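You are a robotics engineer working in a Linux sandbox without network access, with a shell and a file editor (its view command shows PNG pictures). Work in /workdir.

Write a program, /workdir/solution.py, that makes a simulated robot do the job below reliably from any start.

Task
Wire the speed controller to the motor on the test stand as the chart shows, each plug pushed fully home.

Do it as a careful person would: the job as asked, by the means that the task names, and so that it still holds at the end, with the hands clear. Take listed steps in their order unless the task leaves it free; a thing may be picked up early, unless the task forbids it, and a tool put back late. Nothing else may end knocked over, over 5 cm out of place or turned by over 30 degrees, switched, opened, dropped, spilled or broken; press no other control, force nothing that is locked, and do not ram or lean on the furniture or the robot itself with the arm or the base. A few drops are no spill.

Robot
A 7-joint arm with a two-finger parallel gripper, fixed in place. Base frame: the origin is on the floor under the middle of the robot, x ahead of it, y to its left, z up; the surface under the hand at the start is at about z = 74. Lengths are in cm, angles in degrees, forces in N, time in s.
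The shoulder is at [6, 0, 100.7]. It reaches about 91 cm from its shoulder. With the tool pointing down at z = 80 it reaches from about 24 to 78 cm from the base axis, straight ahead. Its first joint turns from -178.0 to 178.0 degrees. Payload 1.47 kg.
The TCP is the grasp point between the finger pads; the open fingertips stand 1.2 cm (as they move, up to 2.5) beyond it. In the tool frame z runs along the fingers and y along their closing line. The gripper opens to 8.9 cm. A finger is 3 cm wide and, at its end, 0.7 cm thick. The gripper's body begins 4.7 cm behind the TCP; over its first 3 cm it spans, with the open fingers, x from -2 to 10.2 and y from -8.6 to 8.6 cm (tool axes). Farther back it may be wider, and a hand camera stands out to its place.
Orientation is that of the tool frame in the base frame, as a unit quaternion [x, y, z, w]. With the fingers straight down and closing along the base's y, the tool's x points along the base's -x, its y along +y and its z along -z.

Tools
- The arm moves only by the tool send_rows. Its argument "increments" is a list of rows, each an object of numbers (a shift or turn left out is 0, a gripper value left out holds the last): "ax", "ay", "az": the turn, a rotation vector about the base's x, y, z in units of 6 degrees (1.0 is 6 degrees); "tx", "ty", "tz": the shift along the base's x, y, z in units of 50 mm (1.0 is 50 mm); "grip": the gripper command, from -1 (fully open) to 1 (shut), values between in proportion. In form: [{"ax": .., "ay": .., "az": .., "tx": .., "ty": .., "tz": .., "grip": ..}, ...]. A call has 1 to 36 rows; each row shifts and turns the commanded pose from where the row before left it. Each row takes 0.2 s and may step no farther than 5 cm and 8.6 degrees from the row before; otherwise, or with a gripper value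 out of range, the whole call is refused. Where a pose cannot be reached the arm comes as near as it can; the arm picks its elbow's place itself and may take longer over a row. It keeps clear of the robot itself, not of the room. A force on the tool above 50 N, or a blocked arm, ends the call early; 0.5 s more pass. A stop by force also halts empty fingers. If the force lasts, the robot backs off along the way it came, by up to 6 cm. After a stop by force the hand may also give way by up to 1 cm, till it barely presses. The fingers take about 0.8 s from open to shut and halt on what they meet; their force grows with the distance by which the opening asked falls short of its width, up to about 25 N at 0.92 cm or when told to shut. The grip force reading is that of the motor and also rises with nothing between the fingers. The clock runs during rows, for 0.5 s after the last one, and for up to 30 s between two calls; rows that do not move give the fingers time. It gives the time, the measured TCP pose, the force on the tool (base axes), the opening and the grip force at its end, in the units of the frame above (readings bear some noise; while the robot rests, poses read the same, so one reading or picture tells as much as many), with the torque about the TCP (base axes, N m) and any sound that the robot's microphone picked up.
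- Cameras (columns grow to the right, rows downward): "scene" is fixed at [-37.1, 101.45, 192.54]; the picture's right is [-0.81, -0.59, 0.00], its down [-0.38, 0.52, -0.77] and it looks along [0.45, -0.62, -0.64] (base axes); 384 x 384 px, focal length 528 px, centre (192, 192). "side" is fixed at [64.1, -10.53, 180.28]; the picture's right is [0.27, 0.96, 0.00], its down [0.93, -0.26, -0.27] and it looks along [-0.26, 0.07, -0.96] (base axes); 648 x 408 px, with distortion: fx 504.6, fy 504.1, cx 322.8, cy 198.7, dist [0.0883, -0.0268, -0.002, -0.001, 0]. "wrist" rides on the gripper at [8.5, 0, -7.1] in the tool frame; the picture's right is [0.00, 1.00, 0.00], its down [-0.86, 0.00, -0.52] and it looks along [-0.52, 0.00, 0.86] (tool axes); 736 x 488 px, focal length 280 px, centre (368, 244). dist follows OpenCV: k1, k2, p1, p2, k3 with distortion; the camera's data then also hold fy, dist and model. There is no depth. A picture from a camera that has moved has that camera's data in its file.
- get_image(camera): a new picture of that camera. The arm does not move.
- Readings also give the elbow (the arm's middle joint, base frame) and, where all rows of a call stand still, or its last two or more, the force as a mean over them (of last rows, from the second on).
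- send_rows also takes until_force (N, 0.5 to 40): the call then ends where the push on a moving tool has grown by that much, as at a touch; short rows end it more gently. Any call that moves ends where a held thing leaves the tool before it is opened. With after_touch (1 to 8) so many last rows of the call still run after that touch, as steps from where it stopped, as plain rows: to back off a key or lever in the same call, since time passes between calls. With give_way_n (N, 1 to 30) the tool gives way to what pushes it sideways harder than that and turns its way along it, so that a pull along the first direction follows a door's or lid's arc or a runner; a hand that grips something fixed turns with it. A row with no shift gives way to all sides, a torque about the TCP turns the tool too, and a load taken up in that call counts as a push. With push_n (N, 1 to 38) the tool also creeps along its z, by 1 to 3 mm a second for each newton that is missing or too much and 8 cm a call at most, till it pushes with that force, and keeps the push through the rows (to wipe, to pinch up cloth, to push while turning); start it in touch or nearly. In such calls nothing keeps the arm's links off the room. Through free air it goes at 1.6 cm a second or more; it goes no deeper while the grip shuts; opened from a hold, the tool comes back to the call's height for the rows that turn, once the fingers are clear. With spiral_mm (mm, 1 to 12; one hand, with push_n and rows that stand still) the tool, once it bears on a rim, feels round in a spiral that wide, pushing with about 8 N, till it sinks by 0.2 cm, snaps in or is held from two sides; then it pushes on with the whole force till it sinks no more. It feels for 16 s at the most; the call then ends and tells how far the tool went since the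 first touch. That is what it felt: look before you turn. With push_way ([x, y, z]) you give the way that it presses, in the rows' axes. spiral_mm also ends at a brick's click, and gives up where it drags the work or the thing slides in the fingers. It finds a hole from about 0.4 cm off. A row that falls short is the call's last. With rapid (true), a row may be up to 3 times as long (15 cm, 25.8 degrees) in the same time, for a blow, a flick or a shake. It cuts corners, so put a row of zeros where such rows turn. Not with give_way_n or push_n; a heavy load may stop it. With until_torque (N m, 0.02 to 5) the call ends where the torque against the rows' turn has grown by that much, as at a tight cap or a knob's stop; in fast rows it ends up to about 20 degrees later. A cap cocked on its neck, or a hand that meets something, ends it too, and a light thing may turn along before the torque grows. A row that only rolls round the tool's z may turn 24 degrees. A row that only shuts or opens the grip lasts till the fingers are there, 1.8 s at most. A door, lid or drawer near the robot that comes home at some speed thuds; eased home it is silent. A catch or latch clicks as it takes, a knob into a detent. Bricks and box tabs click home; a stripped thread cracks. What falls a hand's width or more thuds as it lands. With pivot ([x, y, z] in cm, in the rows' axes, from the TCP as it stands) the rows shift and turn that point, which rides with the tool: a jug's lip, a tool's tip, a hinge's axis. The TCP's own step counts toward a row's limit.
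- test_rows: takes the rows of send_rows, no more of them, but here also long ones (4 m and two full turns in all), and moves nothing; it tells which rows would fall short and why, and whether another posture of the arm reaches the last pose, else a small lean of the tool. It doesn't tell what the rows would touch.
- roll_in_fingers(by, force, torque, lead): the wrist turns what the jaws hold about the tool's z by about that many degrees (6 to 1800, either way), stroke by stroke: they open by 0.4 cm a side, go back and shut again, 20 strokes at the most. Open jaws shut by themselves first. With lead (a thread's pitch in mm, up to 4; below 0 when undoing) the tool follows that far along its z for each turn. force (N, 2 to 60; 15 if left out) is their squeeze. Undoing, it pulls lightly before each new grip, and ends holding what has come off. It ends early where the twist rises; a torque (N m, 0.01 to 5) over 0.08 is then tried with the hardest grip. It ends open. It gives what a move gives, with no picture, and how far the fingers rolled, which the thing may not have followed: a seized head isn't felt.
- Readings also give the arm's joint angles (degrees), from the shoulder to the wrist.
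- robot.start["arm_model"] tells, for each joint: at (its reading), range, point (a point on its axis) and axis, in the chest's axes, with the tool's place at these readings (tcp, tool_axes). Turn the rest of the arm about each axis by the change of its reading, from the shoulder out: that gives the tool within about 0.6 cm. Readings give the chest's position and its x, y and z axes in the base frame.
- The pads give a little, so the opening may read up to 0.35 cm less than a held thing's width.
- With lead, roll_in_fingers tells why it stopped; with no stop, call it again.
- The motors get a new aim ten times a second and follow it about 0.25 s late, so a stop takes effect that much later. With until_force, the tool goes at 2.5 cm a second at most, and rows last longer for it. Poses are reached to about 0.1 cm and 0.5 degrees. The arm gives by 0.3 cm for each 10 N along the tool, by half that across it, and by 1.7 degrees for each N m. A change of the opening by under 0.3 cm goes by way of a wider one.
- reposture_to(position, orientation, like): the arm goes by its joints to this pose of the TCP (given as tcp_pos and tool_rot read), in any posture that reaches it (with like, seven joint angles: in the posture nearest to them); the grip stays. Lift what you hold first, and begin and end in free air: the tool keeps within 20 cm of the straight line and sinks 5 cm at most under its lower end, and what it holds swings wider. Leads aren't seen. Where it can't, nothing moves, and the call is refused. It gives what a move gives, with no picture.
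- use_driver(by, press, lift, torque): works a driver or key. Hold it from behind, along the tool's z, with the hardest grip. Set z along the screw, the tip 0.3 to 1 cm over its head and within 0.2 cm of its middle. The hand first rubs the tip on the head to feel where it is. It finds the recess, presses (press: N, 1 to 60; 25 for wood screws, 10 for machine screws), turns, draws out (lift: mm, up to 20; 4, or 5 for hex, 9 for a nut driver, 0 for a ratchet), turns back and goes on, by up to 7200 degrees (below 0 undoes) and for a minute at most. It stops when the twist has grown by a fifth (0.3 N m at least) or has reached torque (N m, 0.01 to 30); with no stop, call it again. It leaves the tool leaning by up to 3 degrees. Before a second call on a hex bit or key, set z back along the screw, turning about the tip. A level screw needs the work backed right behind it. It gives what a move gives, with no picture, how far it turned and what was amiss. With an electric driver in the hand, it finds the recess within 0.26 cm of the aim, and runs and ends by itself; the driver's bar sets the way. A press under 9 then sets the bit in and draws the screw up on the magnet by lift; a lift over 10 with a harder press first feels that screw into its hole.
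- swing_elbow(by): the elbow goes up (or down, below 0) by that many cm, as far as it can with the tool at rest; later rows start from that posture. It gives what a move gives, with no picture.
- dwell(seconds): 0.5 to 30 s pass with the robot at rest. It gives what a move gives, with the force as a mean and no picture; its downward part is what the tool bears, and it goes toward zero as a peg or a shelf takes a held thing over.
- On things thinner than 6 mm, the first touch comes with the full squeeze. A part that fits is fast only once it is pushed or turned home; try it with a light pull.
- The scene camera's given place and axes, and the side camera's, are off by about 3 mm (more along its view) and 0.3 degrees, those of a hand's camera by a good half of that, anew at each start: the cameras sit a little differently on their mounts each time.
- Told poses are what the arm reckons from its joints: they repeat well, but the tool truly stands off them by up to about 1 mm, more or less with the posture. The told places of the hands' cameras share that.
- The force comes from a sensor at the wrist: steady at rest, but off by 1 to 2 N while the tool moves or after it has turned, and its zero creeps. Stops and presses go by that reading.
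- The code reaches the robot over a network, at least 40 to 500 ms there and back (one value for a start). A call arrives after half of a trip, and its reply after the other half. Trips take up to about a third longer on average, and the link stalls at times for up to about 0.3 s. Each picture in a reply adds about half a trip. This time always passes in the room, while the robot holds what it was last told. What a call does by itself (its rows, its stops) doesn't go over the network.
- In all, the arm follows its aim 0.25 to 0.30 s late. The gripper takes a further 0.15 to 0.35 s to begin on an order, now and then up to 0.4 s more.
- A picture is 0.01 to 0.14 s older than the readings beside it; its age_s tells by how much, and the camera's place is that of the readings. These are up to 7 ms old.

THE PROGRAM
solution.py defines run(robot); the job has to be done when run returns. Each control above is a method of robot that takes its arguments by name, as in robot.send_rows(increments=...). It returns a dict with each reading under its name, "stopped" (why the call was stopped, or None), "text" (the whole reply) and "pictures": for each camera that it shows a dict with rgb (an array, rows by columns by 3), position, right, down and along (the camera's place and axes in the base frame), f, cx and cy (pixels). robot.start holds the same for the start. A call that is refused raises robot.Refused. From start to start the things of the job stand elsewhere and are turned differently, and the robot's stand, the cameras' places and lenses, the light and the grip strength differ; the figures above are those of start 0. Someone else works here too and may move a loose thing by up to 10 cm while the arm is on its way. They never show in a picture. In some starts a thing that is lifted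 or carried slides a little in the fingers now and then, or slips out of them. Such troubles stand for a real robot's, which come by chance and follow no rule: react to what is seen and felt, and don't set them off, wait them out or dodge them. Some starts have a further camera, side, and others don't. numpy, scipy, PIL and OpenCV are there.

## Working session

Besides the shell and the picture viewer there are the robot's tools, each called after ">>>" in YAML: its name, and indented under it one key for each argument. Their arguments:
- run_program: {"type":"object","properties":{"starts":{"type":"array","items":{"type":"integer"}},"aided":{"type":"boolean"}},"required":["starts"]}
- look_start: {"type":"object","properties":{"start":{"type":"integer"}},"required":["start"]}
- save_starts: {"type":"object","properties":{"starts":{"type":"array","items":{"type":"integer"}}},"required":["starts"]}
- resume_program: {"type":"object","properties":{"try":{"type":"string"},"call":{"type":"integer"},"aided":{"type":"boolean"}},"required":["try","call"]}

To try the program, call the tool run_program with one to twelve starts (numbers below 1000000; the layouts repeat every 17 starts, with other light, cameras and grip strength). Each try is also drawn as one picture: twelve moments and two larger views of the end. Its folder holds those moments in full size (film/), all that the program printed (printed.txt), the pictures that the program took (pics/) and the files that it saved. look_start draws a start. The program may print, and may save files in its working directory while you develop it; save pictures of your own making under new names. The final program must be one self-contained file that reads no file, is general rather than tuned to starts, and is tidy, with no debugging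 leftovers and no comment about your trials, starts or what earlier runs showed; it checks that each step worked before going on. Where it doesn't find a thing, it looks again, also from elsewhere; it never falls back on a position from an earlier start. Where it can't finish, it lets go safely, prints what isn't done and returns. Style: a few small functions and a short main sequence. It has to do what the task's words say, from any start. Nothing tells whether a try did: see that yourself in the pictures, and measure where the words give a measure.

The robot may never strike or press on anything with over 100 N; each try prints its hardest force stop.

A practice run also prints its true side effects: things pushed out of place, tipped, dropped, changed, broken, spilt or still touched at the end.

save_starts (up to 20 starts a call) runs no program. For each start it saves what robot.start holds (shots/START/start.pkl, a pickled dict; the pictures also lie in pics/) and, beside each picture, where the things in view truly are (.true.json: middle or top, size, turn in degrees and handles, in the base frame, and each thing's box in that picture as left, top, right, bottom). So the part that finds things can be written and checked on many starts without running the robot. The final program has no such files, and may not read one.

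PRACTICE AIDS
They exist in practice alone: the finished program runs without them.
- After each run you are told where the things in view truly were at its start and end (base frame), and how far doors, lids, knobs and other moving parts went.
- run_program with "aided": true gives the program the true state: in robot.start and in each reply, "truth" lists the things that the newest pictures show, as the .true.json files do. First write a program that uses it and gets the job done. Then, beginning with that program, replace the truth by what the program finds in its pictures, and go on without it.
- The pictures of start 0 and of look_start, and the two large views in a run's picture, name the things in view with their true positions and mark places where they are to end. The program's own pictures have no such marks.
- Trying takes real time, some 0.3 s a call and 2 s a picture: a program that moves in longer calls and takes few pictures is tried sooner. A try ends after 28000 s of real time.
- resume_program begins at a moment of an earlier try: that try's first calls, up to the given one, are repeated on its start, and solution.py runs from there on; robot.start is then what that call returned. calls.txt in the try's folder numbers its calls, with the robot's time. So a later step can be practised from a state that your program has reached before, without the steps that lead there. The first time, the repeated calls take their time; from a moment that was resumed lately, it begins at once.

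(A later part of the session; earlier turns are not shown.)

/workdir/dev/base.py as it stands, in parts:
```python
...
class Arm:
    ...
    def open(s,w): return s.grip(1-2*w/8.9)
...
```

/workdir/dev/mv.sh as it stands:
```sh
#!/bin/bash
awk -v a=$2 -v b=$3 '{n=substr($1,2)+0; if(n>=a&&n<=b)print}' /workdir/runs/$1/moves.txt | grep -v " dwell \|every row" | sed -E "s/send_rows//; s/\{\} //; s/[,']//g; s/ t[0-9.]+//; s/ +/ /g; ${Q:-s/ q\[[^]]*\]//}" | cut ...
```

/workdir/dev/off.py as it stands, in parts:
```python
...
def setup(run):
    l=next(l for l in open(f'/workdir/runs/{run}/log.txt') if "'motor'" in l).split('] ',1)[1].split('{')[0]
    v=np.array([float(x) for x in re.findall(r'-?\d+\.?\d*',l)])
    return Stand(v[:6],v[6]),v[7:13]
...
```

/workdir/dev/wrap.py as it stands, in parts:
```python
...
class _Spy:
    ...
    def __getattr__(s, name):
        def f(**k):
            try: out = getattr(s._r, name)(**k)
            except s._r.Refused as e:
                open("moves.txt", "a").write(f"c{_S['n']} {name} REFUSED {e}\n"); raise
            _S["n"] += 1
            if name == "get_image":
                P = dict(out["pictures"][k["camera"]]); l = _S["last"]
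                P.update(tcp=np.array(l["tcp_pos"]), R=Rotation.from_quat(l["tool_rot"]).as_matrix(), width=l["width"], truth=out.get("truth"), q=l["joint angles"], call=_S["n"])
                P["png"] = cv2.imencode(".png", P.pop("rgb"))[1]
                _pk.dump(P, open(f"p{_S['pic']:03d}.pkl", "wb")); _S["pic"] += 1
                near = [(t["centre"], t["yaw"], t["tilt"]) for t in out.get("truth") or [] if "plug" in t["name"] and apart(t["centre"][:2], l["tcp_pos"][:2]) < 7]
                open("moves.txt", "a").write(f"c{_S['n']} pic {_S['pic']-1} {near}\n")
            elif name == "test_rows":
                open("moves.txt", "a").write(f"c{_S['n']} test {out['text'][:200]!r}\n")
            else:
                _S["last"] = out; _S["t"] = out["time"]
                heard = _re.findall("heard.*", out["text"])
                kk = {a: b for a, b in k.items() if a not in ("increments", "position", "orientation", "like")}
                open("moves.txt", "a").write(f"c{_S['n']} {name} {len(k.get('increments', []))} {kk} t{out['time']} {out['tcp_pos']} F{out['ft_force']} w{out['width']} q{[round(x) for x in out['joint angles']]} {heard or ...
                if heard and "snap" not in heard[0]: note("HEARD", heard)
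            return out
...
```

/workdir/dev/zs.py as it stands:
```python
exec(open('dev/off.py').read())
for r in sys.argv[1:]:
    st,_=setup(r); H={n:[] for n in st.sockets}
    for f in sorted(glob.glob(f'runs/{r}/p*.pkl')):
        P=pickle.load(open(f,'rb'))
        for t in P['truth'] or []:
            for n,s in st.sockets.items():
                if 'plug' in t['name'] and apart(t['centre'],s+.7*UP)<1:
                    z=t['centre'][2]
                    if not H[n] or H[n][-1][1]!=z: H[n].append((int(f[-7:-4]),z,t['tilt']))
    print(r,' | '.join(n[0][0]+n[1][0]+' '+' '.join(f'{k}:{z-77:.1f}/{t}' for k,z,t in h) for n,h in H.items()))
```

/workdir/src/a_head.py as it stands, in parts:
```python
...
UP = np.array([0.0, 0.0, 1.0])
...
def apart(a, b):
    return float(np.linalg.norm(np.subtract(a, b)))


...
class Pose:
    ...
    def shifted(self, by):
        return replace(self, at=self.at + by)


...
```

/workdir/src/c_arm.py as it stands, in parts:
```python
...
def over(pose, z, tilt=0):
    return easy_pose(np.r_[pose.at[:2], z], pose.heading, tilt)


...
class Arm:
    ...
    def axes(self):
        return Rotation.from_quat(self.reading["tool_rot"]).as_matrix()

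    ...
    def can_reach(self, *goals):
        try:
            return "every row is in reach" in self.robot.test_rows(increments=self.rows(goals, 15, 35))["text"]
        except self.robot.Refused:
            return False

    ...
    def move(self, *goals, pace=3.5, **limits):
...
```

```bash
cd /workdir && cat dev/kin.py; cat dev/off.py; cat dev/mont.py; grep -h "push_n" runs/008_start*/moves.txt | sed -E "s/.*t[0-9.]+ (\[[^]]*\]) F.*w([0-9.]+) (q\[[^]]*\]) *(\['heard: [a-z]*)?.*/\1 \2 \3 \4/" | tr -d ',' | head -130
```

```text
import numpy as np,pickle
from scipy.spatial.transform import Rotation as Rot
from scipy.optimize import least_squares
import cv2
M=pickle.load(open('/workdir/shots/0/start.pkl','rb'))['arm_model']
pt=np.array(M['point'])+[0,0,100.7];ax=np.array(M['axis']);at=np.array(M['at']);rg=np.array(M['range'])
tcp=np.array(M['tcp'])+[0,0,100.7];T=np.array(M['tool_axes']).T
def fk(q):
    R=np.eye(3);t=np.zeros(3);ps=[];as_=[]
    for i in range(7):
        ps.append(R@pt[i]+t);as_.append(R@ax[i])
        r=cv2.Rodrigues(ax[i]*np.radians(q[i]-at[i]))[0]; t=t+R@(pt[i]-r@pt[i]);R=R@r
    return R@tcp+t,R@T,np.array(ps),np.array(as_)
def ori(psi,tilt):
    return Rot.from_euler('ZY',[psi,-tilt],degrees=True).as_matrix()@np.diag([1.,-1,-1])
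def ik(p,R,q):
    q=np.array(q,float)
    for it in range(80):
        a,A,ps,xs=fk(q); e=np.r_[p-a,20*cv2.Rodrigues(R@A.T)[0].ravel()]
        J=np.r_[np.cross(xs,a-ps).T,20*xs.T]
        Ji=J.T@np.linalg.inv(J@J.T+1*np.eye(6))
        g=np.exp(-(q-rg[:,0])/15)-np.exp(-(rg[:,1]-q)/15)
        dq=np.degrees(Ji@e)+(np.eye(7)-Ji@J)@g*(25 if it<72 else 0)
        q=np.clip(q+dq/max(1,abs(dq).max()/20),rg[:,0],rg[:,1])
    return q,np.linalg.norm(e),np.minimum(q-rg[:,0],rg[:,1]-q).min()
def seed(p,psi):
    b=np.degrees(np.arctan2(p[1],p[0]-6)); return np.array([b,-10,0,110,0,70,np.clip(b-psi,-170,170)])
if __name__=='__main__':
  np.set_printoptions(precision=0,suppress=True,linewidth=150)
  print(fk([47.4, -88.9, -100.6, 158.8, -118.9, 52.8, -146.4])[:2])
  for psi in (180,165):
   for x in (34,39,44,50,59):
    for y in (-28,-18,-8,2,12,22):
        p=np.array([x,y,81.]); q,e,m=ik(p,ori(psi,-35),[47.4, -88.9, -100.6, 158.8, -118.9, 52.8, -146.4]); print(psi,x,y,q,round(e,2),round(m),fk(q)[2][3])
  for psi in (0,45,90,135,180,215):
    print('psi',psi)
    for x in (27,33,40,47,54,61):
        print(x,[ (lambda q,e,m: round(m) if e<.1 else -1)(*ik(np.array([x,y,76.7]),ori(psi,55),seed([x-20*np.cos(np.radians(psi)),y-20*np.sin(np.radians(psi))],psi))) for y in range(-55,50,10)])
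import sys,time,pickle,glob,re; sys.path.insert(0,'/workdir/dev')
from mont import mont,ld
exec(''.join(open(f).read() for f in sorted(glob.glob('/workdir/src/*.py'))))
np.set_printoptions(precision=2,suppress=True,linewidth=200,legacy='1.25')
def note(*a): pass
def setup(run):
    l=next(l for l in open(f'/workdir/runs/{run}/log.txt') if "'motor'" in l).split('] ',1)[1].split('{')[0]
    v=np.array([float(x) for x in re.findall(r'-?\d+\.?\d*',l)])
    return Stand(v[:6],v[6]),v[7:13]
def V(run,k,m=None):
    P=ld(f'/workdir/runs/{run}/p{k:03d}.pkl'); return View(P,P['tcp'],P['R'],P['width'],setup(run)[1] if m is None else m)
def entries(run,key):
    for l in open(f'/workdir/runs/{run}/log.txt'):
        m=re.match(r"\[c(\d+) p(\d+) t\d+\] "+key+r" Plug\(colour='(\w+)'(.*)",l)
        if m:
            v=[float(x) for x in re.findall(r'-?\d+\.?\d*(?:e-?\d+)?',m[4])]
            yield int(m[2]),Plug(m[3],np.array(v[:3]),*v[3:7])
def truth_near(v,at):
    T=[x for x in v.picture['truth'] if 'plug' in x['name']]
    return min(T,key=lambda x:apart(x['centre'],at)) if T else None
def crop(v,p,r=3.2,S=180,mask=False):
    c=v.pixels(p.at); R=r*v.picture['f']/((p.at-v.at)@v.axes[:,2]); k=S/2/R
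    M=np.array([[k,0,S/2-k*c[0]],[0,k,S/2-k*c[1]]])
    src=np.dstack([v.mask(p.colour)*200]*3).astype('u1') if mask else (255*(v.picture['rgb']/255)**.6).astype('u1')
    im=cv2.warpAffine(src,M,(S,S),flags=cv2.INTER_CUBIC)
    y,z=np.array(p.section)/2
    for C in (lattice((-BODY/2,BODY/2),(-y,y),(-z,z)),lattice((BODY/2,BODY/2+PIN),(.3-y,y-.3),(0,0))):
        q=(v.pixels(p.at+C@p.axes.T)-c)*k+S/2
        for i in range(8):
            for b in (1,2,4):
                if not i&b: cv2.line(im,tuple((q[i]*8).astype(int)),tuple((q[i|b]*8).astype(int)),(0,255,0),1,cv2.LINE_AA,3)
    return im
import sys,glob,pickle,cv2,numpy as np,os
def ld(f):
    P=pickle.load(open(f,'rb'))
    if 'png' in P: P['rgb']=cv2.imdecode(P['png'],1)
    return P
def mont(ims,cols,out,labels=None):
    h=max(i.shape[0] for i in ims);w=max(i.shape[1] for i in ims)
    rows=(len(ims)+cols-1)//cols; M=np.zeros((rows*h,cols*w,3),np.uint8)
    for k,i in enumerate(ims):
        if i.ndim==2: i=np.dstack([i]*3)
        i=np.ascontiguousarray(i)
        if labels: i=i.copy(); cv2.putText(i,str(labels[k]),(4,16),0,.5,(255,0,255),1)
        M[k//cols*h:k//cols*h+i.shape[0],k%cols*w:k%cols*w+i.shape[1]]=i
    cv2.imwrite(out,M[:,:,::-1])
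if __name__=='__main__':
    cols=int(sys.argv[1]); sc=float(sys.argv[2]); fs=sys.argv[3:]
    ims=[ld(f)['rgb'] if f.endswith('pkl') else cv2.imread(f)[:,:,::-1] for f in fs]
    if os.environ.get('CROP'):
        a,b,c,d=map(int,os.environ['CROP'].split(',')); ims=[i[b:d,a:c] for i in ims]
    if os.environ.get('GAM'): ims=[(255*(i/255)**float(os.environ['GAM'])).astype(np.uint8) for i in ims]
    ims=[cv2.resize(i,None,fx=sc,fy=sc,interpolation=cv2.INTER_CUBIC if sc>1 else cv2.INTER_AREA) for i in ims]
    mont(ims,cols,'/workdir/v/m.png',[os.path.basename(f) for f in fs])
[46.08 -6.72 79.93] 1.66 q[-8 14 17 136 -59 57 -36] ['heard: snap
[46.17 4.52 80.02] 1.7 q[101 82 -83 129 51 66 -105] ['heard: snap
[44.24 -12.26 80.15] 1.07 q[-2 2 -12 149 133 10 36] 
[42.69 -12.02 80.26] 1.11 q[-3 0 -12 151 137 9 33] 
[43.29 -12.55 80.59] 1.07 q[-4 -1 -13 153 121 14 43] 
[43.41 -12.39 80.66] 1.07 q[-3 -1 -11 152 122 10 45] 
[43.91 -12.37 80.29] 1.11 q[133 -10 -171 164 -42 -32 -176] ['heard: snap
[43.9 8.72 80.16] 1.11 q[-83 -33 96 168 -33 -34 -120] ['heard: snap
[43.82 -15.69 80.24] 1.07 q[114 -14 -160 160 -52 -29 -175] ['heard: snap
[43.7 -18.92 80.15] 1.07 q[-17 4 -10 149 117 19 40] ['heard: snap
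[43.74 5.34 80.22] 1.07 q[4 7 14 171 21 -37 176] ['heard: snap
[41.22 -6.45 80.05] 1.72 q[1 5 7 146 -54 50 -38] ['heard: snap
[41.16 4.42 80.17] 1.68 q[14 9 11 139 -42 58 -32] ['heard: snap
[38.76 -18.98 80.29] 1.11 q[49 -34 -93 169 14 -17 112] ['heard: snap
[38.76 9.31 79.84] 1.07 q[8 -9 17 165 -115 28 -29] ['heard: snap
[38.58 -15.6 79.87] 1.11 q[38 -62 -109 159 -135 17 -133] ['heard: snap
[38.58 -12.41 80.35] 1.11 q[-14 -8 -7 161 131 15 31] ['heard: snap
[39.12 11.0 79.91] 1.2 q[8 12 10 178 2 -52 177] ['heard: snap
[38.82 -19.03 80.37] 1.07 q[-25 -3 -7 156 107 20 45] ['heard: snap
[39.34 -18.96 80.37] 1.11 q[-20 -3 -10 155 104 17 50] ['heard: snap
[56.02 -11.67 79.89] 1.73 q[2 27 0 117 -57 55 -46] ['heard: snap
[54.05 -3.07 80.51] 1.01 q[166 -15 -175 152 -14 -23 -176] 
[54.09 -2.92 80.3] 1.01 q[87 83 -84 146 126 64 111] ['heard: snap
[53.83 -17.38 80.07] 1.08 q[-17 16 0 132 113 11 52] ['heard: snap
[53.75 6.93 80.22] 1.13 q[-158 -17 174 152 20 -26 176] ['heard: snap
[53.75 3.63 80.32] 1.08 q[-61 25 58 138 -126 16 -70] ['heard: snap
[53.98 -20.72 80.22] 1.08 q[-93 43 55 129 -98 4 -138] ['heard: snap
[53.65 -23.87 80.14] 1.08 q[-36 20 12 128 93 10 65] ['heard: snap
[53.68 0.28 80.33] 1.08 q[78 35 -69 140 124 23 84] ['heard: snap
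[51.18 -16.68 80.28] 1.72 q[-2 18 -6 128 -55 43 -52] ['heard: snap
[51.19 -16.64 80.4] 1.68 q[6 19 -14 128 -52 43 -55] ['heard: snap
[48.93 -28.98 80.24] 1.08 q[-34 17 -2 131 88 22 62] ['heard: snap
[48.86 -4.61 80.2] 1.12 q[-98 -32 101 149 126 27 75] ['heard: snap
[48.9 -1.32 80.22] 1.08 q[12 12 -17 163 -11 -32 -172] ['heard: snap
[48.8 -25.77 80.35] 1.12 q[65 -54 -112 135 -87 17 -163] ['heard: snap
[51.11 -10.29 80.18] 1.72 q[-160 -40 125 112 61 83 24] ['heard: snap
[61.26 -11.61 80.15] 1.73 q[32 40 -37 106 -22 45 -72] ['heard: snap
[58.69 -2.99 80.24] 1.0 q[12 23 -25 141 -36 -25 -150] ['heard: snap
[58.8 -17.39 80.29] 1.07 q[-68 39 61 127 70 -20 79] ['heard: snap
[58.62 6.91 80.02] 1.07 q[1 24 16 141 34 -26 157] ['heard: snap
[59.26 -23.94 80.26] 1.12 q[-42 27 22 120 73 6 82] ['heard: snap
[58.6 0.28 80.2] 1.07 q[60 32 -53 130 119 16 84] ['heard: snap
[58.77 3.65 80.43] 1.07 q[-12 24 25 141 36 -26 151] ['heard: snap
[58.57 -20.69 80.24] 1.07 q[-76 41 42 118 -107 -3 -121] ['heard: snap
[51.0 -0.9 79.21] 1.77 q[31 21 -19 126 -38 50 -45] 
[51.12 -1.8 80.12] 1.67 q[15 20 -3 125 -44 54 -44] ['heard: snap
[48.92 6.97 80.18] 0.99 q[103 -30 -102 149 -124 27 -71] ['heard: snap
[48.7 -7.45 80.09] 1.09 q[-104 -29 101 150 128 29 67] ['heard: snap
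[48.55 16.82 79.9] 1.12 q[-66 -58 110 141 139 16 111] ['heard: snap
[48.69 13.52 80.13] 1.09 q[38 9 -22 140 -135 9 -30] ['heard: snap
[48.8 -10.84 80.18] 1.12 q[138 -14 -168 157 -36 -28 -176] ['heard: snap
[49.17 -13.92 80.28] 1.12 q[-22 9 9 140 121 7 48] ['heard: snap
[48.79 10.47 80.45] 1.12 q[-137 -13 167 156 42 -26 171] 
[48.93 10.03 80.12] 1.12 q[-148 -12 172 159 26 -26 176] ['heard: snap
[46.22 -11.42 80.25] 1.72 q[82 -55 -108 124 -22 58 79] ['heard: snap
[44.12 1.99 80.22] 1.0 q[80 -25 -91 156 -134 18 -69] ['heard: snap
[43.85 -12.54 79.97] 1.12 q[-11 1 -7 152 124 16 40] ['heard: snap
[43.69 8.68 79.89] 1.09 q[43 -2 -29 156 -151 21 -18] ['heard: snap
[43.85 -15.59 80.2] 1.09 q[126 -13 -170 161 -48 -32 -176] ['heard: snap
[43.1 -19.0 79.92] 0.0 q[-46 4 16 150 120 21 35] 
[43.36 -18.65 80.73] 1.09 q[0 2 -24 149 108 14 52] 
[43.99 -18.19 80.93] 1.09 q[0 3 -24 149 106 15 55] 
[44.17 -18.85 80.19] 1.09 q[-2 5 -23 147 112 15 51] 
[43.92 -18.81 80.08] 1.09 q[-2 5 -23 148 115 16 46] ['heard: snap
[43.88 -18.92 80.1] 1.09 q[-31 4 4 148 112 16 46] ['heard: snap
[43.85 5.42 80.22] 1.09 q[-5 8 25 170 26 -37 173] ['heard: snap
[43.8 11.96 80.05] 1.12 q[-58 -52 102 154 124 22 120] ['heard: snap
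[46.04 -21.66 80.07] 1.72 q[-3 13 -15 137 -65 36 -52] ['heard: snap
[45.99 -10.86 80.36] 1.72 q[2 9 -4 140 -54 44 -47] ['heard: snap
[43.75 -27.46 80.19] 1.09 q[-62 11 23 140 91 20 52] ['heard: snap
[43.76 -2.98 80.16] 1.09 q[105 -22 -104 171 29 -39 145] ['heard: snap
[43.62 -34.06 80.17] 1.12 q[-67 18 20 132 74 23 60] ['heard: snap
[43.44 -9.84 80.17] 1.12 q[80 -25 -105 170 4 -30 139] 
[43.63 -9.59 80.37] 1.12 q[79 -25 -95 169 23 -28 131] 
[43.37 -9.32 80.5] 1.12 q[85 -36 -91 165 50 -38 112] 
[43.92 -6.4 80.34] 1.09 q[-4 6 -18 170 -27 -33 -174] ['heard: snap
[43.89 -30.01 80.25] 1.09 q[62 -44 -117 135 -116 8 -122] ['heard: snap
[46.24 -21.58 80.28] 1.73 q[-6 13 -11 136 -63 38 -53] ['heard: snap
[45.84 -10.13 80.89] 1.96 q[-12 9 12 139 -55 48 -46] 
[46.08 -10.99 80.0] 1.73 q[-14 12 13 138 -58 49 -43] ['heard: snap
[43.64 -33.82 79.99] 1.08 q[-40 16 -6 133 86 26 57] ['heard: snap
[43.5 -9.63 80.03] 1.08 q[86 -26 -105 170 14 -35 137] ['heard: snap
[43.68 -6.34 80.16] 1.12 q[7 9 -29 170 -27 -37 -173] ['heard: snap
[43.78 -30.07 80.19] 1.08 q[63 -42 -119 135 -110 6 -127] ['heard: snap
[58.59 -7.51 80.02] 1.12 q[-67 50 67 141 39 -40 108] ['heard: snap
[58.65 17.0 80.32] 1.08 q[40 28 -7 129 66 -18 145] ['heard: snap
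[58.59 13.56 79.95] 1.12 q[70 44 -61 140 -32 -34 -115] ['heard: snap
[58.92 -10.64 80.05] 1.12 q[-15 27 -9 139 -38 -32 -162] ['heard: snap
[58.58 -14.03 80.35] 1.12 q[3 22 -14 126 100 11 73] ['heard: snap
[58.74 -14.03 80.26] 1.08 q[-64 34 55 136 39 -19 114] ['heard: snap
[58.82 -14.16 80.14] 1.12 q[-18 22 7 124 108 9 60] ['heard: snap
[58.7 10.12 80.1] 1.12 q[55 34 -48 142 -24 -32 -136] ['heard: snap
[51.15 -21.59 80.0] 1.73 q[-82 56 55 95 -7 73 62] ['heard: snap
[48.66 -22.4 80.22] 1.08 q[-22 12 -7 138 102 19 54] ['heard: snap
[48.6 1.9 80.32] 1.08 q[-19 13 27 164 16 -36 169] ['heard: snap
[48.55 -29.0 80.08] 1.08 q[-63 19 27 132 86 15 58] ['heard: snap
[48.49 -4.66 80.13] 1.08 q[-98 -31 100 150 129 27 71] ['heard: snap
[48.64 -1.29 80.03] 1.08 q[10 13 -14 164 -6 -35 -175] ['heard: snap
[48.95 -25.6 80.28] 1.13 q[65 -56 -111 134 -91 18 -160] ['heard: snap
[48.56 -8.02 80.17] 0.99 q[-104 -32 99 151 131 35 66] 
[48.72 -7.92 80.51] 0.99 q[-30 8 23 139 150 3 23] 
[48.58 -7.87 80.45] 0.99 q[-31 8 23 140 152 4 21] 
[48.9 -7.95 80.14] 0.99 q[-32 9 23 140 151 5 19] ['heard: snap
[46.23 -6.49 80.13] 1.69 q[5 12 2 136 -52 52 -41] ['heard: snap
[43.99 2.08 80.28] 1.01 q[78 -30 -90 158 -130 23 -74] ['heard: snap
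[43.75 -12.34 79.98] 1.12 q[53 -64 -105 155 -136 25 -120] ['heard: snap
[43.68 11.89 80.39] 1.12 q[-57 -52 101 154 123 21 120] ['heard: snap
[43.71 8.68 80.16] 1.12 q[58 -1 -48 152 -142 12 -30] ['heard: snap
[43.68 -15.7 80.16] 1.08 q[116 -14 -162 160 -50 -30 -176] ['heard: snap
[43.65 -19.02 80.15] 1.08 q[-38 4 10 149 113 19 43] ['heard: snap
[43.56 5.43 80.25] 1.12 q[-4 8 25 171 26 -37 173] ['heard: snap
```

```bash
cd /workdir && cat > dev/push.py <<'E'
import sys,glob,re
for r in sorted(glob.glob(f'/workdir/runs/{sys.argv[1]}*'),key=lambda s:int(s.split('start')[-1])):
    out=[]
    for l in open(r+'/log.txt'):
        if 'in hand' in l: ih=l.split('in hand')[1].split(); fl=float(ih[0])+(float(ih[1]) if ih[1]!='None' else 0)
        if '] rim' in l: rim=[float(x) for x in re.findall(r'-?\d+\.?\d*',l.split('rim')[1])]
        if 'pushed' in l:
            p=[float(x) for x in re.findall(r'-?\d+\.?\d*',l.split(')')[-1].split(']')[0])]; n=re.findall(r"'(\w)\w*'",l)
            out.append(f"{''.join(n)} {fl:.1f} {rim[2]:.2f}>{p[0]:.1f},{p[1]:.1f},{p[2]:.2f}{'' if 'True' in l else ' X'+l[1:5]}".replace('0.','.'))
    print(r.split('start')[-1],' | '.join(out))
E
python3 dev/push.py 008; grep -n "" runs/008_start0/calls.txt | sed -n '143,147p' | cut -c1-300
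```

```text
0 ms 1.1 -.31>-.0,-.1,-1.05 | cs 1.2 -.16>.0,-.0,-.99 | mA 1.4 -.29>.5,.0,-1.07 Xc145 | mA 1.3 -.30>-1.1,.2,-.93 Xc166 | mA 1.4 -.35>-.4,.0,-.63 Xc187 | mA 1.4 -.39>-.4,.0,-.66 Xc208 | mA 1.4 -.25>.1,.0,-1.01 | cB 1.2 -.15>.1,.0,-.97 | mB 1.4 -.26>.1,.0,-.93 | mC 1.5 -.25>.2,-.0,-1.06 | cC 1.4 -.17>.2,.0,-.96
1 ms 1.3 -.12>.1,.1,-.98 | cs 1.2 -.20>.0,-.1,-.89 | mC 1.4 -.18>.1,.0,-.91 | cB 1.1 -.24>.1,-.0,-.99 | mB 1.1 -.20>.0,.0,-.94 | mA 1.6 -.02>.1,-.1,-.97 | cA 1.5 .01>.7,-.1,-1.19 | mC 1.5 -.21>.1,-.1,-.91 | mC 1.6 -.21>.5,.0,-1.09
2 ms 1.4 -.16>.0,.1,-.96 | cs 1.3 -.23>.1,-.0,-.94 | mA 1.3 -.22>.2,-.1,-1.15 | cB 1.1 -.23>.1,.0,-.95 | mB 1.4 -.24>.2,-.0,-1.00 | mC 1.0 -.19>-.4,-.1,-.95 Xc355 | mC 1.5 1.14>-.4,.2,-.65 Xc401 | mC 1.4 -.12>.1,.7,-.40 Xc427 | mC 1.3 -.14>.3,-.1,-.98 Xc448 | mC 1.2 -.37>.1,-.0,-1.01 | mC 1.3 -.31>.1,-.0,-.97 | cC 1.3 -.22>.1,.0,-.91 | cA 1.1 .06>.1,-.0,-.89
3 ms 1.2 -.16>-.1,-.1,-.93 | cs 1.4 -.24>-.1,-.2,-.90 | mA 1.4 -.22>.2,-.0,-.93 | cA 1.4 -.30>.1,.0,-1.09 | mC 1.5 -.21>-.1,.0,-1.09 | cC 1.2 -.42>-.1,-.0,-.81 Xc304 | cC 1.2 -.49>-.2,.1,-.68 Xc335 | cC 1.4 -.45>-.5,.1,-.79 Xc356 | cB 1.5 -.21>.2,-.0,-.96 | mB 1.5 -.26>.1,-.1,-1.01
4 ms 1.4 -.17>.2,-.1,-.95 | cs 1.4 -.22>-.2,.4,-.45 Xc122 | cs 1.3 -.16>-.0,-.4,-1.11 | mC 1.3 -.29>.2,-.0,-1.17 | cC 1.4 -.34>.2,-.1,-1.07 | cB 1.3 -.29>.1,-.0,-.96 | mB 1.4 -.30>.1,-.0,-.99
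5 mA 1.2 -.34>-.0,-.0,-1.07 | cA 1.4 -.31>.1,.1,-.99 | cB 1.1 -.31>.1,.1,-1.09 | mB 1.1 -.18>.4,.1,-1.00 | mC 1.3 -.22>-.2,.1,-.92 | mC 1.3 -.16>.2,.1,-.97 | mC 1.4 -.20>.3,.1,-1.07 | cC 1.1 -.14>.1,-.0,-.91
7 ms 1.1 -.14>.1,-.0,-.99 | mA 1.4 -.37>.1,-.0,-1.05 | cA 1.4 -.28>.2,-.1,-1.00 | mC 1.2 -.26>.1,-.0,-1.03 | cC 1.2 -.32>.1,.0,-1.01 | cB 1.2 -.26>.2,-.0,-1.02 | mB 1.3 -.27>.4,.1,-.98 | cs 1.3 -.79>.1,-.0,-.85 Xc428 | cs 1.4 -.54>-.2,-.0,-.91 Xc464 | cs 1.4 -.67>-.3,.0,-.94 Xc485 | cs 1.1 -.07>.0,-.0,-.92
9 ms 1.2 -.21>.1,-.0,-.94 | cs 1.3 -.09>-.0,.0,-.94 | mA 1.1 -.07>.0,.1,-1.01 | cA 1.6 -.34>.1,-.0,-1.04 | cB 1.4 -.15>.1,.0,-1.07 | mB 1.3 -.28>.1,.0,-1.03 | mC 1.4 -.30>.2,.0,-1.05 | cC 1.3 -.04>.0,.1,-.97
10 ms 1.1 -.25>-.1,-.1,-.97 | cs 1.4 -.04>-.1,.0,-.68 Xc106 | cs 1.4 -.19>.0,.1,-.90 | mA 1.3 -.27>.2,-.0,-.99 | cA 1.4 -.05>.1,.0,-.94 | cB 1.5 -.25>.1,.1,-.96 | mB 1.4 -.13>.2,.1,-.95 | mC 1.4 -.35>-.1,.0,-1.09 | cC 1.4 -.11>.1,.1,-.82
11 ms 1.6 -.22>.0,-.1,-.99 | ms 1.7 -.17>-.0,-.2,-.96 | mC 1.5 -.20>.2,-.0,-.95 | cC 1.5 -.22>.2,-.0,-.97 | cB 1.4 -.17>.2,-.0,-.95 | mB 1.5 -.22>-.1,-.1,-.95 | cs 1.4 -.13>-.0,.1,-.97
12 ms 1.3 -.30>.0,-.0,-.98 | cs 1.4 -.22>.3,.0,-1.09 | mA 1.4 -.27>.2,-.1,-.99 | cA 1.2 -.25>.1,-.0,-.99 | mC 1.1 -.25>.4,.1,-.93 | cC 1.2 -.19>.1,-.0,-.93 | cB 1.5 -.08>.2,.0,-.99 | mB 1.5 -.15>.1,-.0,-.98
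13 ms 1.4 -1.29>-.0,.8,-2.03 Xc93  | ms 1.2 -.25>.0,.1,-.96 | cs 1.3 -.28>-.0,.0,-1.00 | mA 1.3 -.28>.2,-.0,-.99 | cA 1.0 -.16>.2,-.0,-.85 | cB 1.3 -.26>.1,.0,-.99 | mB 1.4 -.26>.1,-.0,-1.04 | mC 1.4 -.24>.4,.1,-1.07 | cC 1.3 -.04>-.1,.1,-.70 Xc447 | cC 1.2 -.26>.2,-.1,-1.02
143:143 273.0 s send_rows
144:144 277.2 s send_rows
145:145 294.4 s send_rows
146:146 294.5 s get_image
147:147 296.2 s send_rows
```

```bash
cd /workdir && cat > solution.py <<'E'
import re
def run(robot):
    r=robot.send_rows(increments=[{"tz":-0.1/5}]*11)
    out=[]
    for k in range(22):
        r=robot.send_rows(increments=[{"tz":-0.1/5},{},{}])
        h=re.findall("heard.*",r["text"])
        out.append(f"{r['tcp_pos']} {r['ft_force']} {h or ''}".replace(',',''))
        if r['ft_force'][2]>24: break
    print('\n'.join(out))
    t=robot.get_image(camera="wrist")["truth"]
    print([(x["centre"],x["yaw"],x["tilt"]) for x in t if "plug" in x["name"] and x["centre"][2]>77])
E
```

```text
(no output)
```

>>> resume_program:
  try: "008_start0"
  call: 143
  aided: true

```text
start 0: the program ran to its end; ended at 303 s after 24 calls; force stops 0; side effects: rig blue lead esc is still touched; rig black lead is still touched; picture: runs/009_start0/film.png
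truly, at the start (base frame, cm): motor lead middle [41.4, -27.1, 74.3]; bullet plug middle [29.6, -24.8, 74.5], turned -91.0 degrees; bullet plug middle [29.5, -29.0, 74.5], turned -91.0 degrees; motor lead middle [43.6, 29.4, 74.3]; bullet plug middle [33.1, 35.5, 74.5], turned -112.0 degrees; bullet plug middle [31.9, 31.4, 74.5], turned -112.0 degrees; motor lead middle [54.1, -36.4, 74.3]; bullet plug middle [43.2, -41.4, 74.5], turned -55.0 degrees; bullet plug middle [45.6, -44.8, 74.5], turned -55.0 degrees; sensor lead middle [44.3, 19.8, 74.3]; sensor plug middle [32.6, 18.6, 74.5], turned -74.0 degrees; sensor plug middle [33.5, 14.5, 74.5], turned -72.0 degrees
truly, at the end (base frame, cm): motor lead middle [48.2, -21.0, 77.5]; bullet plug middle [46.2, -12.4, 77.8], turned -90.0 degrees; bullet plug middle [34.1, -27.0, 74.6], turned -71.0 degrees; motor lead middle [43.6, 29.4, 74.3]; bullet plug middle [33.1, 35.5, 74.5], turned -112.0 degrees; bullet plug middle [31.9, 31.4, 74.5], turned -112.0 degrees; motor lead middle [54.1, -36.4, 74.3]; bullet plug middle [43.2, -41.4, 74.5], turned -55.0 degrees; bullet plug middle [45.6, -44.8, 74.5], turned -55.0 degrees; sensor lead middle [43.6, -7.9, 79.8]; sensor plug middle [46.1, 2.1, 77.8], turned -1.0 degrees; sensor plug middle [46.1, -9.1, 77.8], turned 180.0 degrees; wiring chart middle [71.3, -15.7, 87.3], turned -90.0 degrees
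[43.87 -12.37 81.28] [-0.5 -1.0 -0.7] 
[43.83 -12.35 81.17] [-1.0 -0.9 -0.1] 
[43.81 -12.35 81.15] [-0.4 -1.0 0.4] 
[43.81 -12.35 81.11] [-0.3 -1.0 1.0] 
[43.81 -12.36 80.96] [-0.6 -1.0 2.4] 
[43.81 -12.37 80.93] [-0.8 -1.0 3.5] 
[43.81 -12.37 80.91] [-1.1 -0.8 4.6] 
[43.8 -12.36 80.82] [-1.4 -0.8 5.2] 
[43.8 -12.36 80.78] [-1.9 -0.6 6.5] 
[43.8 -12.36 80.72] [-2.5 -0.7 8.5] 
[43.8 -12.36 80.7] [-3.1 -0.5 9.4] 
[43.84 -12.36 80.66] [-3.3 0.0 10.5] 
[43.87 -12.36 80.63] [-3.5 0.0 11.4] 
[43.86 -12.37 80.52] [-2.7 0.9 11.3] 
[43.87 -12.37 80.49] [-2.9 1.3 12.7] 
[43.91 -12.38 80.36] [-3.2 1.4 12.8] 
[43.92 -12.37 80.26] [-3.6 1.2 13.3] ['heard: snap']
[43.92 -12.37 80.26] [-3.4 1.2 13.3] 
[43.92 -12.37 80.24] [-4.2 1.6 15.7] 
[43.91 -12.37 80.23] [-5.6 2.0 18.4] 
[43.91 -12.37 80.23] [-6.3 2.2 20.8] 
[43.91 -12.37 80.22] [-7.2 2.4 22.9] 
[([46.2, -12.4, 77.8], -90.0, 3), ([46.1, 2.1, 77.8], -1.0, 1), ([46.1, -9.1, 77.8], 180.0, 2)]
```

```bash
cd /workdir && for r in runs/00[4-8]*; do [ -f $r/log.txt ] && grep -h -A3 "\] heading" $r/log.txt | awk -v r=${r##*/} '/heading/{h=$5; c=$1} /pushed/{a=h<0?-h:h; if((a<175||a>185)&&(a<85||a>95)) print r,c,h,$5,$6,$NF}'; done | head -40; python3 dev/zs.py runs/008* 2>&1 | cut -c1-250 | head -14
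```

```text
007_start0 [c132 -164.92 ('controller', 'A') True
007_start0 [c193 -164.92 ('motor', 'A') True
007_start0 [c247 165.07 ('motor', 'B') True
007_start0 [c328 165.07 ('controller', 'B') True
007_start0 [c414 -164.92 ('motor', 'C') True
007_start0 [c598 -164.92 ('motor', 'C') True
007_start0 [c636 -164.92 ('controller', 'C') True
007_start1 [c248 -164.96 ('controller', 'C') True
007_start1 [c379 165.03 ('controller', 'B') True
007_start1 [c405 165.03 ('controller', 'B') True
007_start12 [c410 -164.95 ('controller', 'A') False
007_start12 [c531 -164.95 ('controller', 'C') True
007_start12 [c570 -164.95 ('controller', 'C') True
007_start12 [c610 -164.95 ('controller', 'C') True
007_start12 [c659 -164.95 ('controller', 'C') True
007_start12 [c698 -164.95 ('controller', 'C') True
007_start12 [c738 -164.95 ('controller', 'C') True
007_start12 [c777 -164.95 ('controller', 'C') True
007_start12 [c817 -164.95 ('controller', 'C') True
007_start15 [c146 -164.91 ('controller', 'A') True
007_start15 [c249 -164.91 ('motor', 'A') True
007_start15 [c304 165.08 ('motor', 'B') True
007_start15 [c405 -164.91 ('controller', 'C') False
007_start15 [c431 -164.91 ('controller', 'C') False
007_start15 [c604 165.08 ('motor', 'B') True
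007_start15 [c643 165.08 ('motor', 'B') True
007_start15 [c682 165.08 ('motor', 'B') True
007_start15 [c809 165.08 ('motor', 'C') True
007_start15 [c892 -164.91 ('controller', 'C') True
008_start1 [c447 165.02 ('controller', 'B') True
008_start1 [c607 -164.97 ('controller', 'A') True
008_start3 [c462 164.99 ('motor', 'B') True
008_start4 [c437 165.00 ('motor', 'B') True
Traceback (most recent call last):
  File "/workdir/dev/zs.py", line 3, in <module>
    st,_=setup(r); H={n:[] for n in st.sockets}
         ~~~~~^^^
  File "<string>", line 7, in setup
FileNotFoundError: [Errno 2] No such file or directory: '/workdir/runs/runs/008_start0/log.txt'
```

```bash
cd /workdir && cat dev/zs.py; python3 dev/zs.py $(cd runs; ls -dv 008*) 2>&1 | cut -c1-250 | head -14; W=260 dev/mv.sh 008_start3 462 480 | cut -c1-260;  W=260 dev/mv.sh 007_start0 132 146 | cut -c1-200
```

```text
exec(open('dev/off.py').read())
for r in sys.argv[1:]:
    st,_=setup(r); H={n:[] for n in st.sockets}
    for f in sorted(glob.glob(f'runs/{r}/p*.pkl')):
        P=pickle.load(open(f,'rb'))
        for t in P['truth'] or []:
            for n,s in st.sockets.items():
                if 'plug' in t['name'] and apart(t['centre'],s+.7*UP)<1:
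                    z=t['centre'][2]
                    if not H[n] or H[n][-1][1]!=z: H[n].append((int(f[-7:-4]),z,t['tilt']))
    print(r,' | '.join(n[0][0]+n[1][0]+' '+' '.join(f'{k}:{z-77:.1f}/{t}' for k,z,t in h) for n,h in H.items()))
008_start0 mC 63:0.7/1 | mB 57:0.7/0 68:0.8/4 | mA 25:1.0/9 33:1.3/26 | ms 14:0.8/3 | cs 20:0.8/1 | cC 68:0.7/1 | cB 52:0.7/1 | cA 
008_start1 mC 39:0.7/0 114:0.9/3 | mB 77:0.7/2 97:0.8/4 108:0.9/9 | mA 92:0.7/2 | ms 15:0.8/4 | cs 22:0.8/1 | cC  | cB 72:0.7/1 | cA 98:1.2/13
008_start2 mC 57:1.2/13 64:1.3/40 73:1.0/3 77:0.8/3 | mB 52:0.8/3 90:0.9/5 | mA 39:0.8/2 | ms 15:0.8/2 | cs 22:0.7/1 31:0.8/0 | cC 90:0.7/0 98:0.9/4 | cB 47:0.7/0 | cA 98:0.7/1
008_start3 mC 35:0.8/5 38:0.9/5 | mB 77:0.7/2 | mA 25:0.7/1 | ms 15:0.8/2 | cs 20:0.8/2 | cC 49:1.1/18 55:1.2/30 | cB 72:0.7/0 | cA 30:0.7/1
008_start4 mC 65:0.7/1 | mB 80:0.7/2 | mA  | ms 15:0.8/4 | cs 30:0.8/1 | cC 70:0.7/0 | cB 75:0.7/2 | cA 
008_start5 mC 80:0.8/3 97:0.7/2 101:0.8/4 | mB 71:0.9/4 | mA 55:0.8/4 | ms  | cs  | cC 134:0.8/3 | cB 66:0.7/1 | cA 61:0.7/1
008_start7 mC 42:0.7/0 | mB 57:0.9/3 | mA 31:0.8/4 | ms 17:0.8/2 | cs 65:1.1/36 72:1.0/23 76:1.1/31 89:0.8/2 | cC 47:0.7/1 | cB 52:0.7/0 | cA 37:0.8/3
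008_start9 mC 48:0.7/1 | mB 42:0.7/0 | mA 25:0.7/1 | ms 14:0.8/1 | cs 19:0.8/1 | cC 53:0.8/1 | cB 37:0.7/0 | cA 31:0.7/1
008_start10 mC 53:0.8/3 | mB 47:0.7/1 | mA 31:0.7/0 | ms 16:0.8/2 | cs 21:1.0/2 25:0.8/1 | cC 58:0.8/1 | cB 42:0.7/1 | cA 37:0.8/4
008_start11 mC 43:0.7/2 | mB 59:0.8/4 | mA  | ms 14:0.8/3 | cs 64:0.8/2 | cC 49:0.7/2 59:0.8/2 | cB 54:0.7/1 | cA 
008_start12 mC 42:0.9/4 | mB 65:0.7/0 | mA 26:0.7/2 | ms 15:0.8/4 | cs 20:0.8/1 | cC 51:0.7/1 | cB 60:0.7/2 | cA 36:0.8/4
008_start13 mC 65:0.9/5 | mB 59:0.8/2 | mA 41:0.7/2 | ms 28:0.8/1 | cs 35:0.8/1 | cC 73:1.0/4 77:0.9/3 | cB 54:0.7/0 | cA 49:0.7/1
c463 14 [43.86 -30.08 82.64] F[-0.4 -0.2 0.2] w1.09 
c465 1 [44.01 -30.09 82.51] F[-0.5 0.0 0.5] w1.09 
c466 24 {until_force: 3} [43.98 -30.08 81.11] F[0.0 0.1 -0.5] w1.09 stopped in row 17: the force on the tool changed by as much as was asked; the commanded pose now lies on the rows line as far along as the tool got
c467 10 {push_n: 15 spiral_mm: 5 push_way: [0 0 -1]} [43.89 -30.01 80.25] F[0.2 0.1 0.6] w1.09 [heard: snap] stopped in row 10: it sank and bears again or is held from two sides; the commanded pose is now the measured one
c468 2 [43.87 -30.01 80.28] F[-0.2 -0.5 0.7] w1.88 
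c469 9 [35.52 -29.29 89.36] F[0.1 -0.2 -0.5] w1.91 
c470 9 [35.54 -29.44 102.53] F[0.2 -0.1 -0.3] w1.88 
c471 17 [31.45 -40.41 102.46] F[-0.4 0.0 0.1] w1.88 
c472 reposture_to 0 [31.56 -40.49 102.45] F[-0.3 -0.4 0.5] w1.88 
c473 2 [31.55 -40.49 102.48] F[-0.5 -0.4 0.6] w8.88 
c475 pic 77 []
c476 10 [31.02 -17.53 100.9] F[-0.1 -0.2 0.0] w8.88 
c477 5 [26.67 -15.16 85.58] F[-0.1 -0.1 0.0] w8.88 
c479 pic 78 [([30.4 -19.1 74.9] -24.0 63)]
c480 3 [35.53 -19.87 85.49] F[-0.1 -0.2 0.0] w8.88 
c133 8 {until_force: 8} [30.12 11.93 86.17] F[-0.1 0.2 0.2] w1.07 
c135 pic 25 [([29.4 11.2 83.1] -44.0 60)]
c136 11 [44.09 11.3 82.29] F[-0.4 -0.9 -0.5] w1.07 
c138 1 [44.05 11.4 82.28] F[-0.4 -0.5 -0.7] w1.07 
c139 24 {until_force: 3} [44.04 11.4 81.12] F[-0.7 -0.1 -0.2] w1.07 stopped in row 14: the force on the tool changed by as much as was asked; the commanded pose now lies on the rows line as far along 
c140 10 {push_n: 15 spiral_mm: 5 push_way: [0 0 -1]} [43.86 11.49 80.09] F[0.0 0.0 0.2] w1.07 [heard: snap] stopped in row 10: it sank and bears again or is held from two sides; the commanded pose is 
c141 2 [43.86 11.49 80.09] F[0.1 0.1 0.1] w1.92 
c142 10 [35.57 10.94 91.35] F[0.4 0.3 0.5] w1.92 
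c143 6 [35.58 10.93 102.57] F[0.0 0.2 0.5] w1.92 
c144 20 [31.58 -3.43 102.5] F[-0.2 0.2 0.6] w1.92 
c145 2 [31.59 -3.43 102.5] F[-0.2 0.4 0.3] w8.88 
```

```bash
cd /workdir && cat > /tmp/y.py <<'E'
exec(open('dev/off.py').read())
for r,n in (('008_start3',('motor','B')),('008_start4',('motor','B')),('008_start1',('controller','B')),('007_start0',('controller','A')),('007_start0',('motor','A')),('007_start0',('motor','B')),('007_start15',('controller','A')),('007_start15',('motor','A'))):
    st,_=setup(r); H=[]
    for f in sorted(glob.glob(f'runs/{r}/p*.pkl')):
        P=pickle.load(open(f,'rb'))
        for t in P['truth'] or []:
                if 'plug' in t['name'] and apart(t['centre'],st.sockets[n]+.7*UP)<1:
                    if not H or H[-1][1]!=t['yaw']: H.append((int(f[-7:-4]),t['yaw']))
    print(r,n,H[:8])
E
python3 /tmp/y.py
```

```text
008_start3 ('motor', 'B') [(77, 165.0)]
008_start4 ('motor', 'B') [(80, 165.0)]
008_start1 ('controller', 'B') [(72, -106.0)]
007_start0 ('controller', 'A') [(26, -77.0)]
007_start0 ('motor', 'A') [(33, 106.0)]
007_start0 ('motor', 'B') [(41, -106.0)]
007_start15 ('controller', 'A') [(27, -75.0)]
007_start15 ('motor', 'A') [(44, -73.0), (89, -72.0)]
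```

```bash
cd /workdir && cat > dev/x.sh <<'E'
#!/bin/bash
# experiment: library + stdin as run()
cd /workdir; cat src/*.py - dev/wrap.py > solution.py; python3 -c "import solution"
E
chmod +x dev/x.sh; dev/x.sh <<'E'

def run(robot):
    arm = Arm(robot); home = arm.pose
    q = lambda: [round(x) for x in arm.reading["joint angles"]]
    print(home, q())
    free = replace(home, tilt=home.tilt + 10).shifted(-4 * home.axes[:, 2])
    clear = free.shifted(np.array([-6., 0, 6]))
    e = over(clear, 101)
    for name, h, t in product(["x"], (home.heading, e.heading), (5, -25)):
        c = replace(clear, heading=h, tilt=t)
        print(round(h), t, arm.can_reach(free, c), arm.can_reach(free, c, c.shifted(12*UP)), arm.can_reach(free, c, e))
    c = replace(clear, heading=e.heading)
    for p in (free, c, c.shifted(12*UP), e):
        with suppress(Setback): arm.move(p, pace=1.5)
        print(arm.pose, q())
E
```

```text
(no output)
```

>>> resume_program:
  try: "008_start0"
  call: 251

```text
start 0: the program ran to its end; ended at 558 s after 16 calls; force stops 0; side effects: none; picture: runs/010_start0/film.png
truly, at the start (base frame, cm): motor lead middle [41.4, -27.1, 74.3]; bullet plug middle [29.6, -24.8, 74.5], turned -91.0 degrees; bullet plug middle [29.5, -29.0, 74.5], turned -91.0 degrees; motor lead middle [43.6, 29.4, 74.3]; bullet plug middle [33.1, 35.5, 74.5], turned -112.0 degrees; bullet plug middle [31.9, 31.4, 74.5], turned -112.0 degrees; motor lead middle [54.1, -36.4, 74.3]; bullet plug middle [43.2, -41.4, 74.5], turned -55.0 degrees; bullet plug middle [45.6, -44.8, 74.5], turned -55.0 degrees; sensor lead middle [44.3, 19.8, 74.3]; sensor plug middle [32.6, 18.6, 74.5], turned -74.0 degrees; sensor plug middle [33.5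, 14.5, 74.5], turned -72.0 degrees
truly, at the end (base frame, cm): motor lead middle [41.0, -8.9, 78.0]; bullet plug middle [46.1, -12.4, 77.7], turned 91.0 degrees; bullet plug middle [34.4, -22.0, 74.7], turned 63.0 degrees; motor lead middle [43.6, 29.4, 74.3]; bullet plug middle [33.1, 35.5, 74.5], turned -112.0 degrees; bullet plug middle [31.9, 31.4, 74.5], turned -112.0 degrees; motor lead middle [54.1, -36.4, 74.3]; bullet plug middle [43.2, -41.4, 74.5], turned -55.0 degrees; bullet plug middle [45.6, -44.8, 74.5], turned -55.0 degrees; sensor lead middle [43.5, -7.8, 79.5]; sensor plug middle [46.1, 2.0, 77.8], turned -2.0 degrees; sensor plug middle [46.1, -9.1, 77.8], turned 180.0 degrees; wiring chart middle [71.3, -15.7, 87.3], turned -90.0 degrees
Pose(at=array([ 43.92, -12.36,  80.32]), heading=180.4708643465268, tilt=-37.19580121071368) [133, -10, -171, 164, -42, -32, -176]
180 5 False False False
180 -25 True True True
136 5 False False False
136 -25 True True True
Pose(at=array([ 41.48, -12.49,  83.51]), heading=180.33414519781422, tilt=-27.18288530787878) [126, -2, -166, 145, -124, -20, -91]
Pose(at=array([ 35.5 , -12.25,  89.47]), heading=135.81301488647364, tilt=-27.03471976381113) [96, 35, -129, 149, -138, -33, -20]
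Pose(at=array([ 35.5 , -12.38, 101.55]), heading=135.9264527429943, tilt=-27.148157620331766) [93, 42, -138, 133, -145, -55, -16]
Pose(at=array([ 35.59, -12.38, 100.95]), heading=136.05594253907827, tilt=-0.17156760125206297) [61, 22, -102, 112, -158, -74, -5]
pics 0 setbacks 0
```

>>> resume_program:
  try: "008_start9"
  call: 187

```text
start 9: the program ran to its end; ended at 371 s after 16 calls; force stops 0; side effects: none; picture: runs/011_start9/film.png
truly, at the start (base frame, cm): motor lead middle [52.2, -38.7, 74.3]; bullet plug middle [43.2, -30.7, 74.5], turned -120.0 degrees; bullet plug middle [41.0, -34.5, 74.5], turned -125.0 degrees; motor lead middle [56.5, 42.0, 74.3]; bullet plug middle [45.1, 38.4, 74.5], turned -62.0 degrees; bullet plug middle [47.0, 34.7, 74.5], turned -62.0 degrees; motor lead middle [56.8, -48.4, 74.3]; bullet plug middle [45.3, -45.2, 74.5], turned -96.0 degrees; bullet plug middle [44.9, -48.8, 74.5], turned -95.0 degrees; sensor lead middle [39.8, 29.5, 74.3]; sensor plug middle [28.0, 27.0, 74.5], turned -64.0 degrees; sensor plug middle [29.9, 23.2, 74.5], turned -64.0 degrees
truly, at the end (base frame, cm): motor lead middle [43.7, -2.5, 81.8]; bullet plug middle [46.1, -12.3, 77.7], turned -91.0 degrees; bullet plug middle [46.1, 11.9, 77.7], turned 1.0 degrees; motor lead middle [56.5, 42.0, 74.3]; bullet plug middle [45.1, 38.4, 74.5], turned -62.0 degrees; bullet plug middle [47.0, 34.7, 74.5], turned -62.0 degrees; motor lead middle [56.8, -48.4, 74.3]; bullet plug middle [45.3, -45.2, 74.5], turned -96.0 degrees; bullet plug middle [44.9, -48.8, 74.5], turned -95.0 degrees; sensor lead middle [41.7, -5.0, 79.7]; sensor plug middle [46.1, -9.0, 77.8], turned 178.0 degrees; sensor plug middle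 [46.1, 2.0, 77.8], turned -1.0 degrees
Pose(at=array([43.71, 11.89, 80.38]), heading=-179.89146553469703, tilt=-37.44970128821699) [-57, -52, 101, 154, 123, 21, 120]
-180 5 True True True
-180 -25 True True True
-136 5 True True True
-136 -25 True True True
Pose(at=array([41.2 , 11.84, 83.48]), heading=-179.86163980194743, tilt=-27.29457845043847) [-76, -2, 114, 146, 127, -19, 87]
Pose(at=array([35.32, 11.94, 89.64]), heading=-136.32338456611313, tilt=-27.318996558879903) [-81, 52, 124, 154, 116, -47, 43]
Pose(at=array([ 35.27,  11.84, 101.63]), heading=-136.29074123807453, tilt=-27.4328984694789) [-77, 56, 135, 137, 130, -67, 34]
Pose(at=array([ 35.28,  11.92, 100.93]), heading=-136.31261159368484, tilt=-0.2765149141040189) [-53, 43, 111, 117, 140, -84, 27]
pics 0 setbacks 0
```

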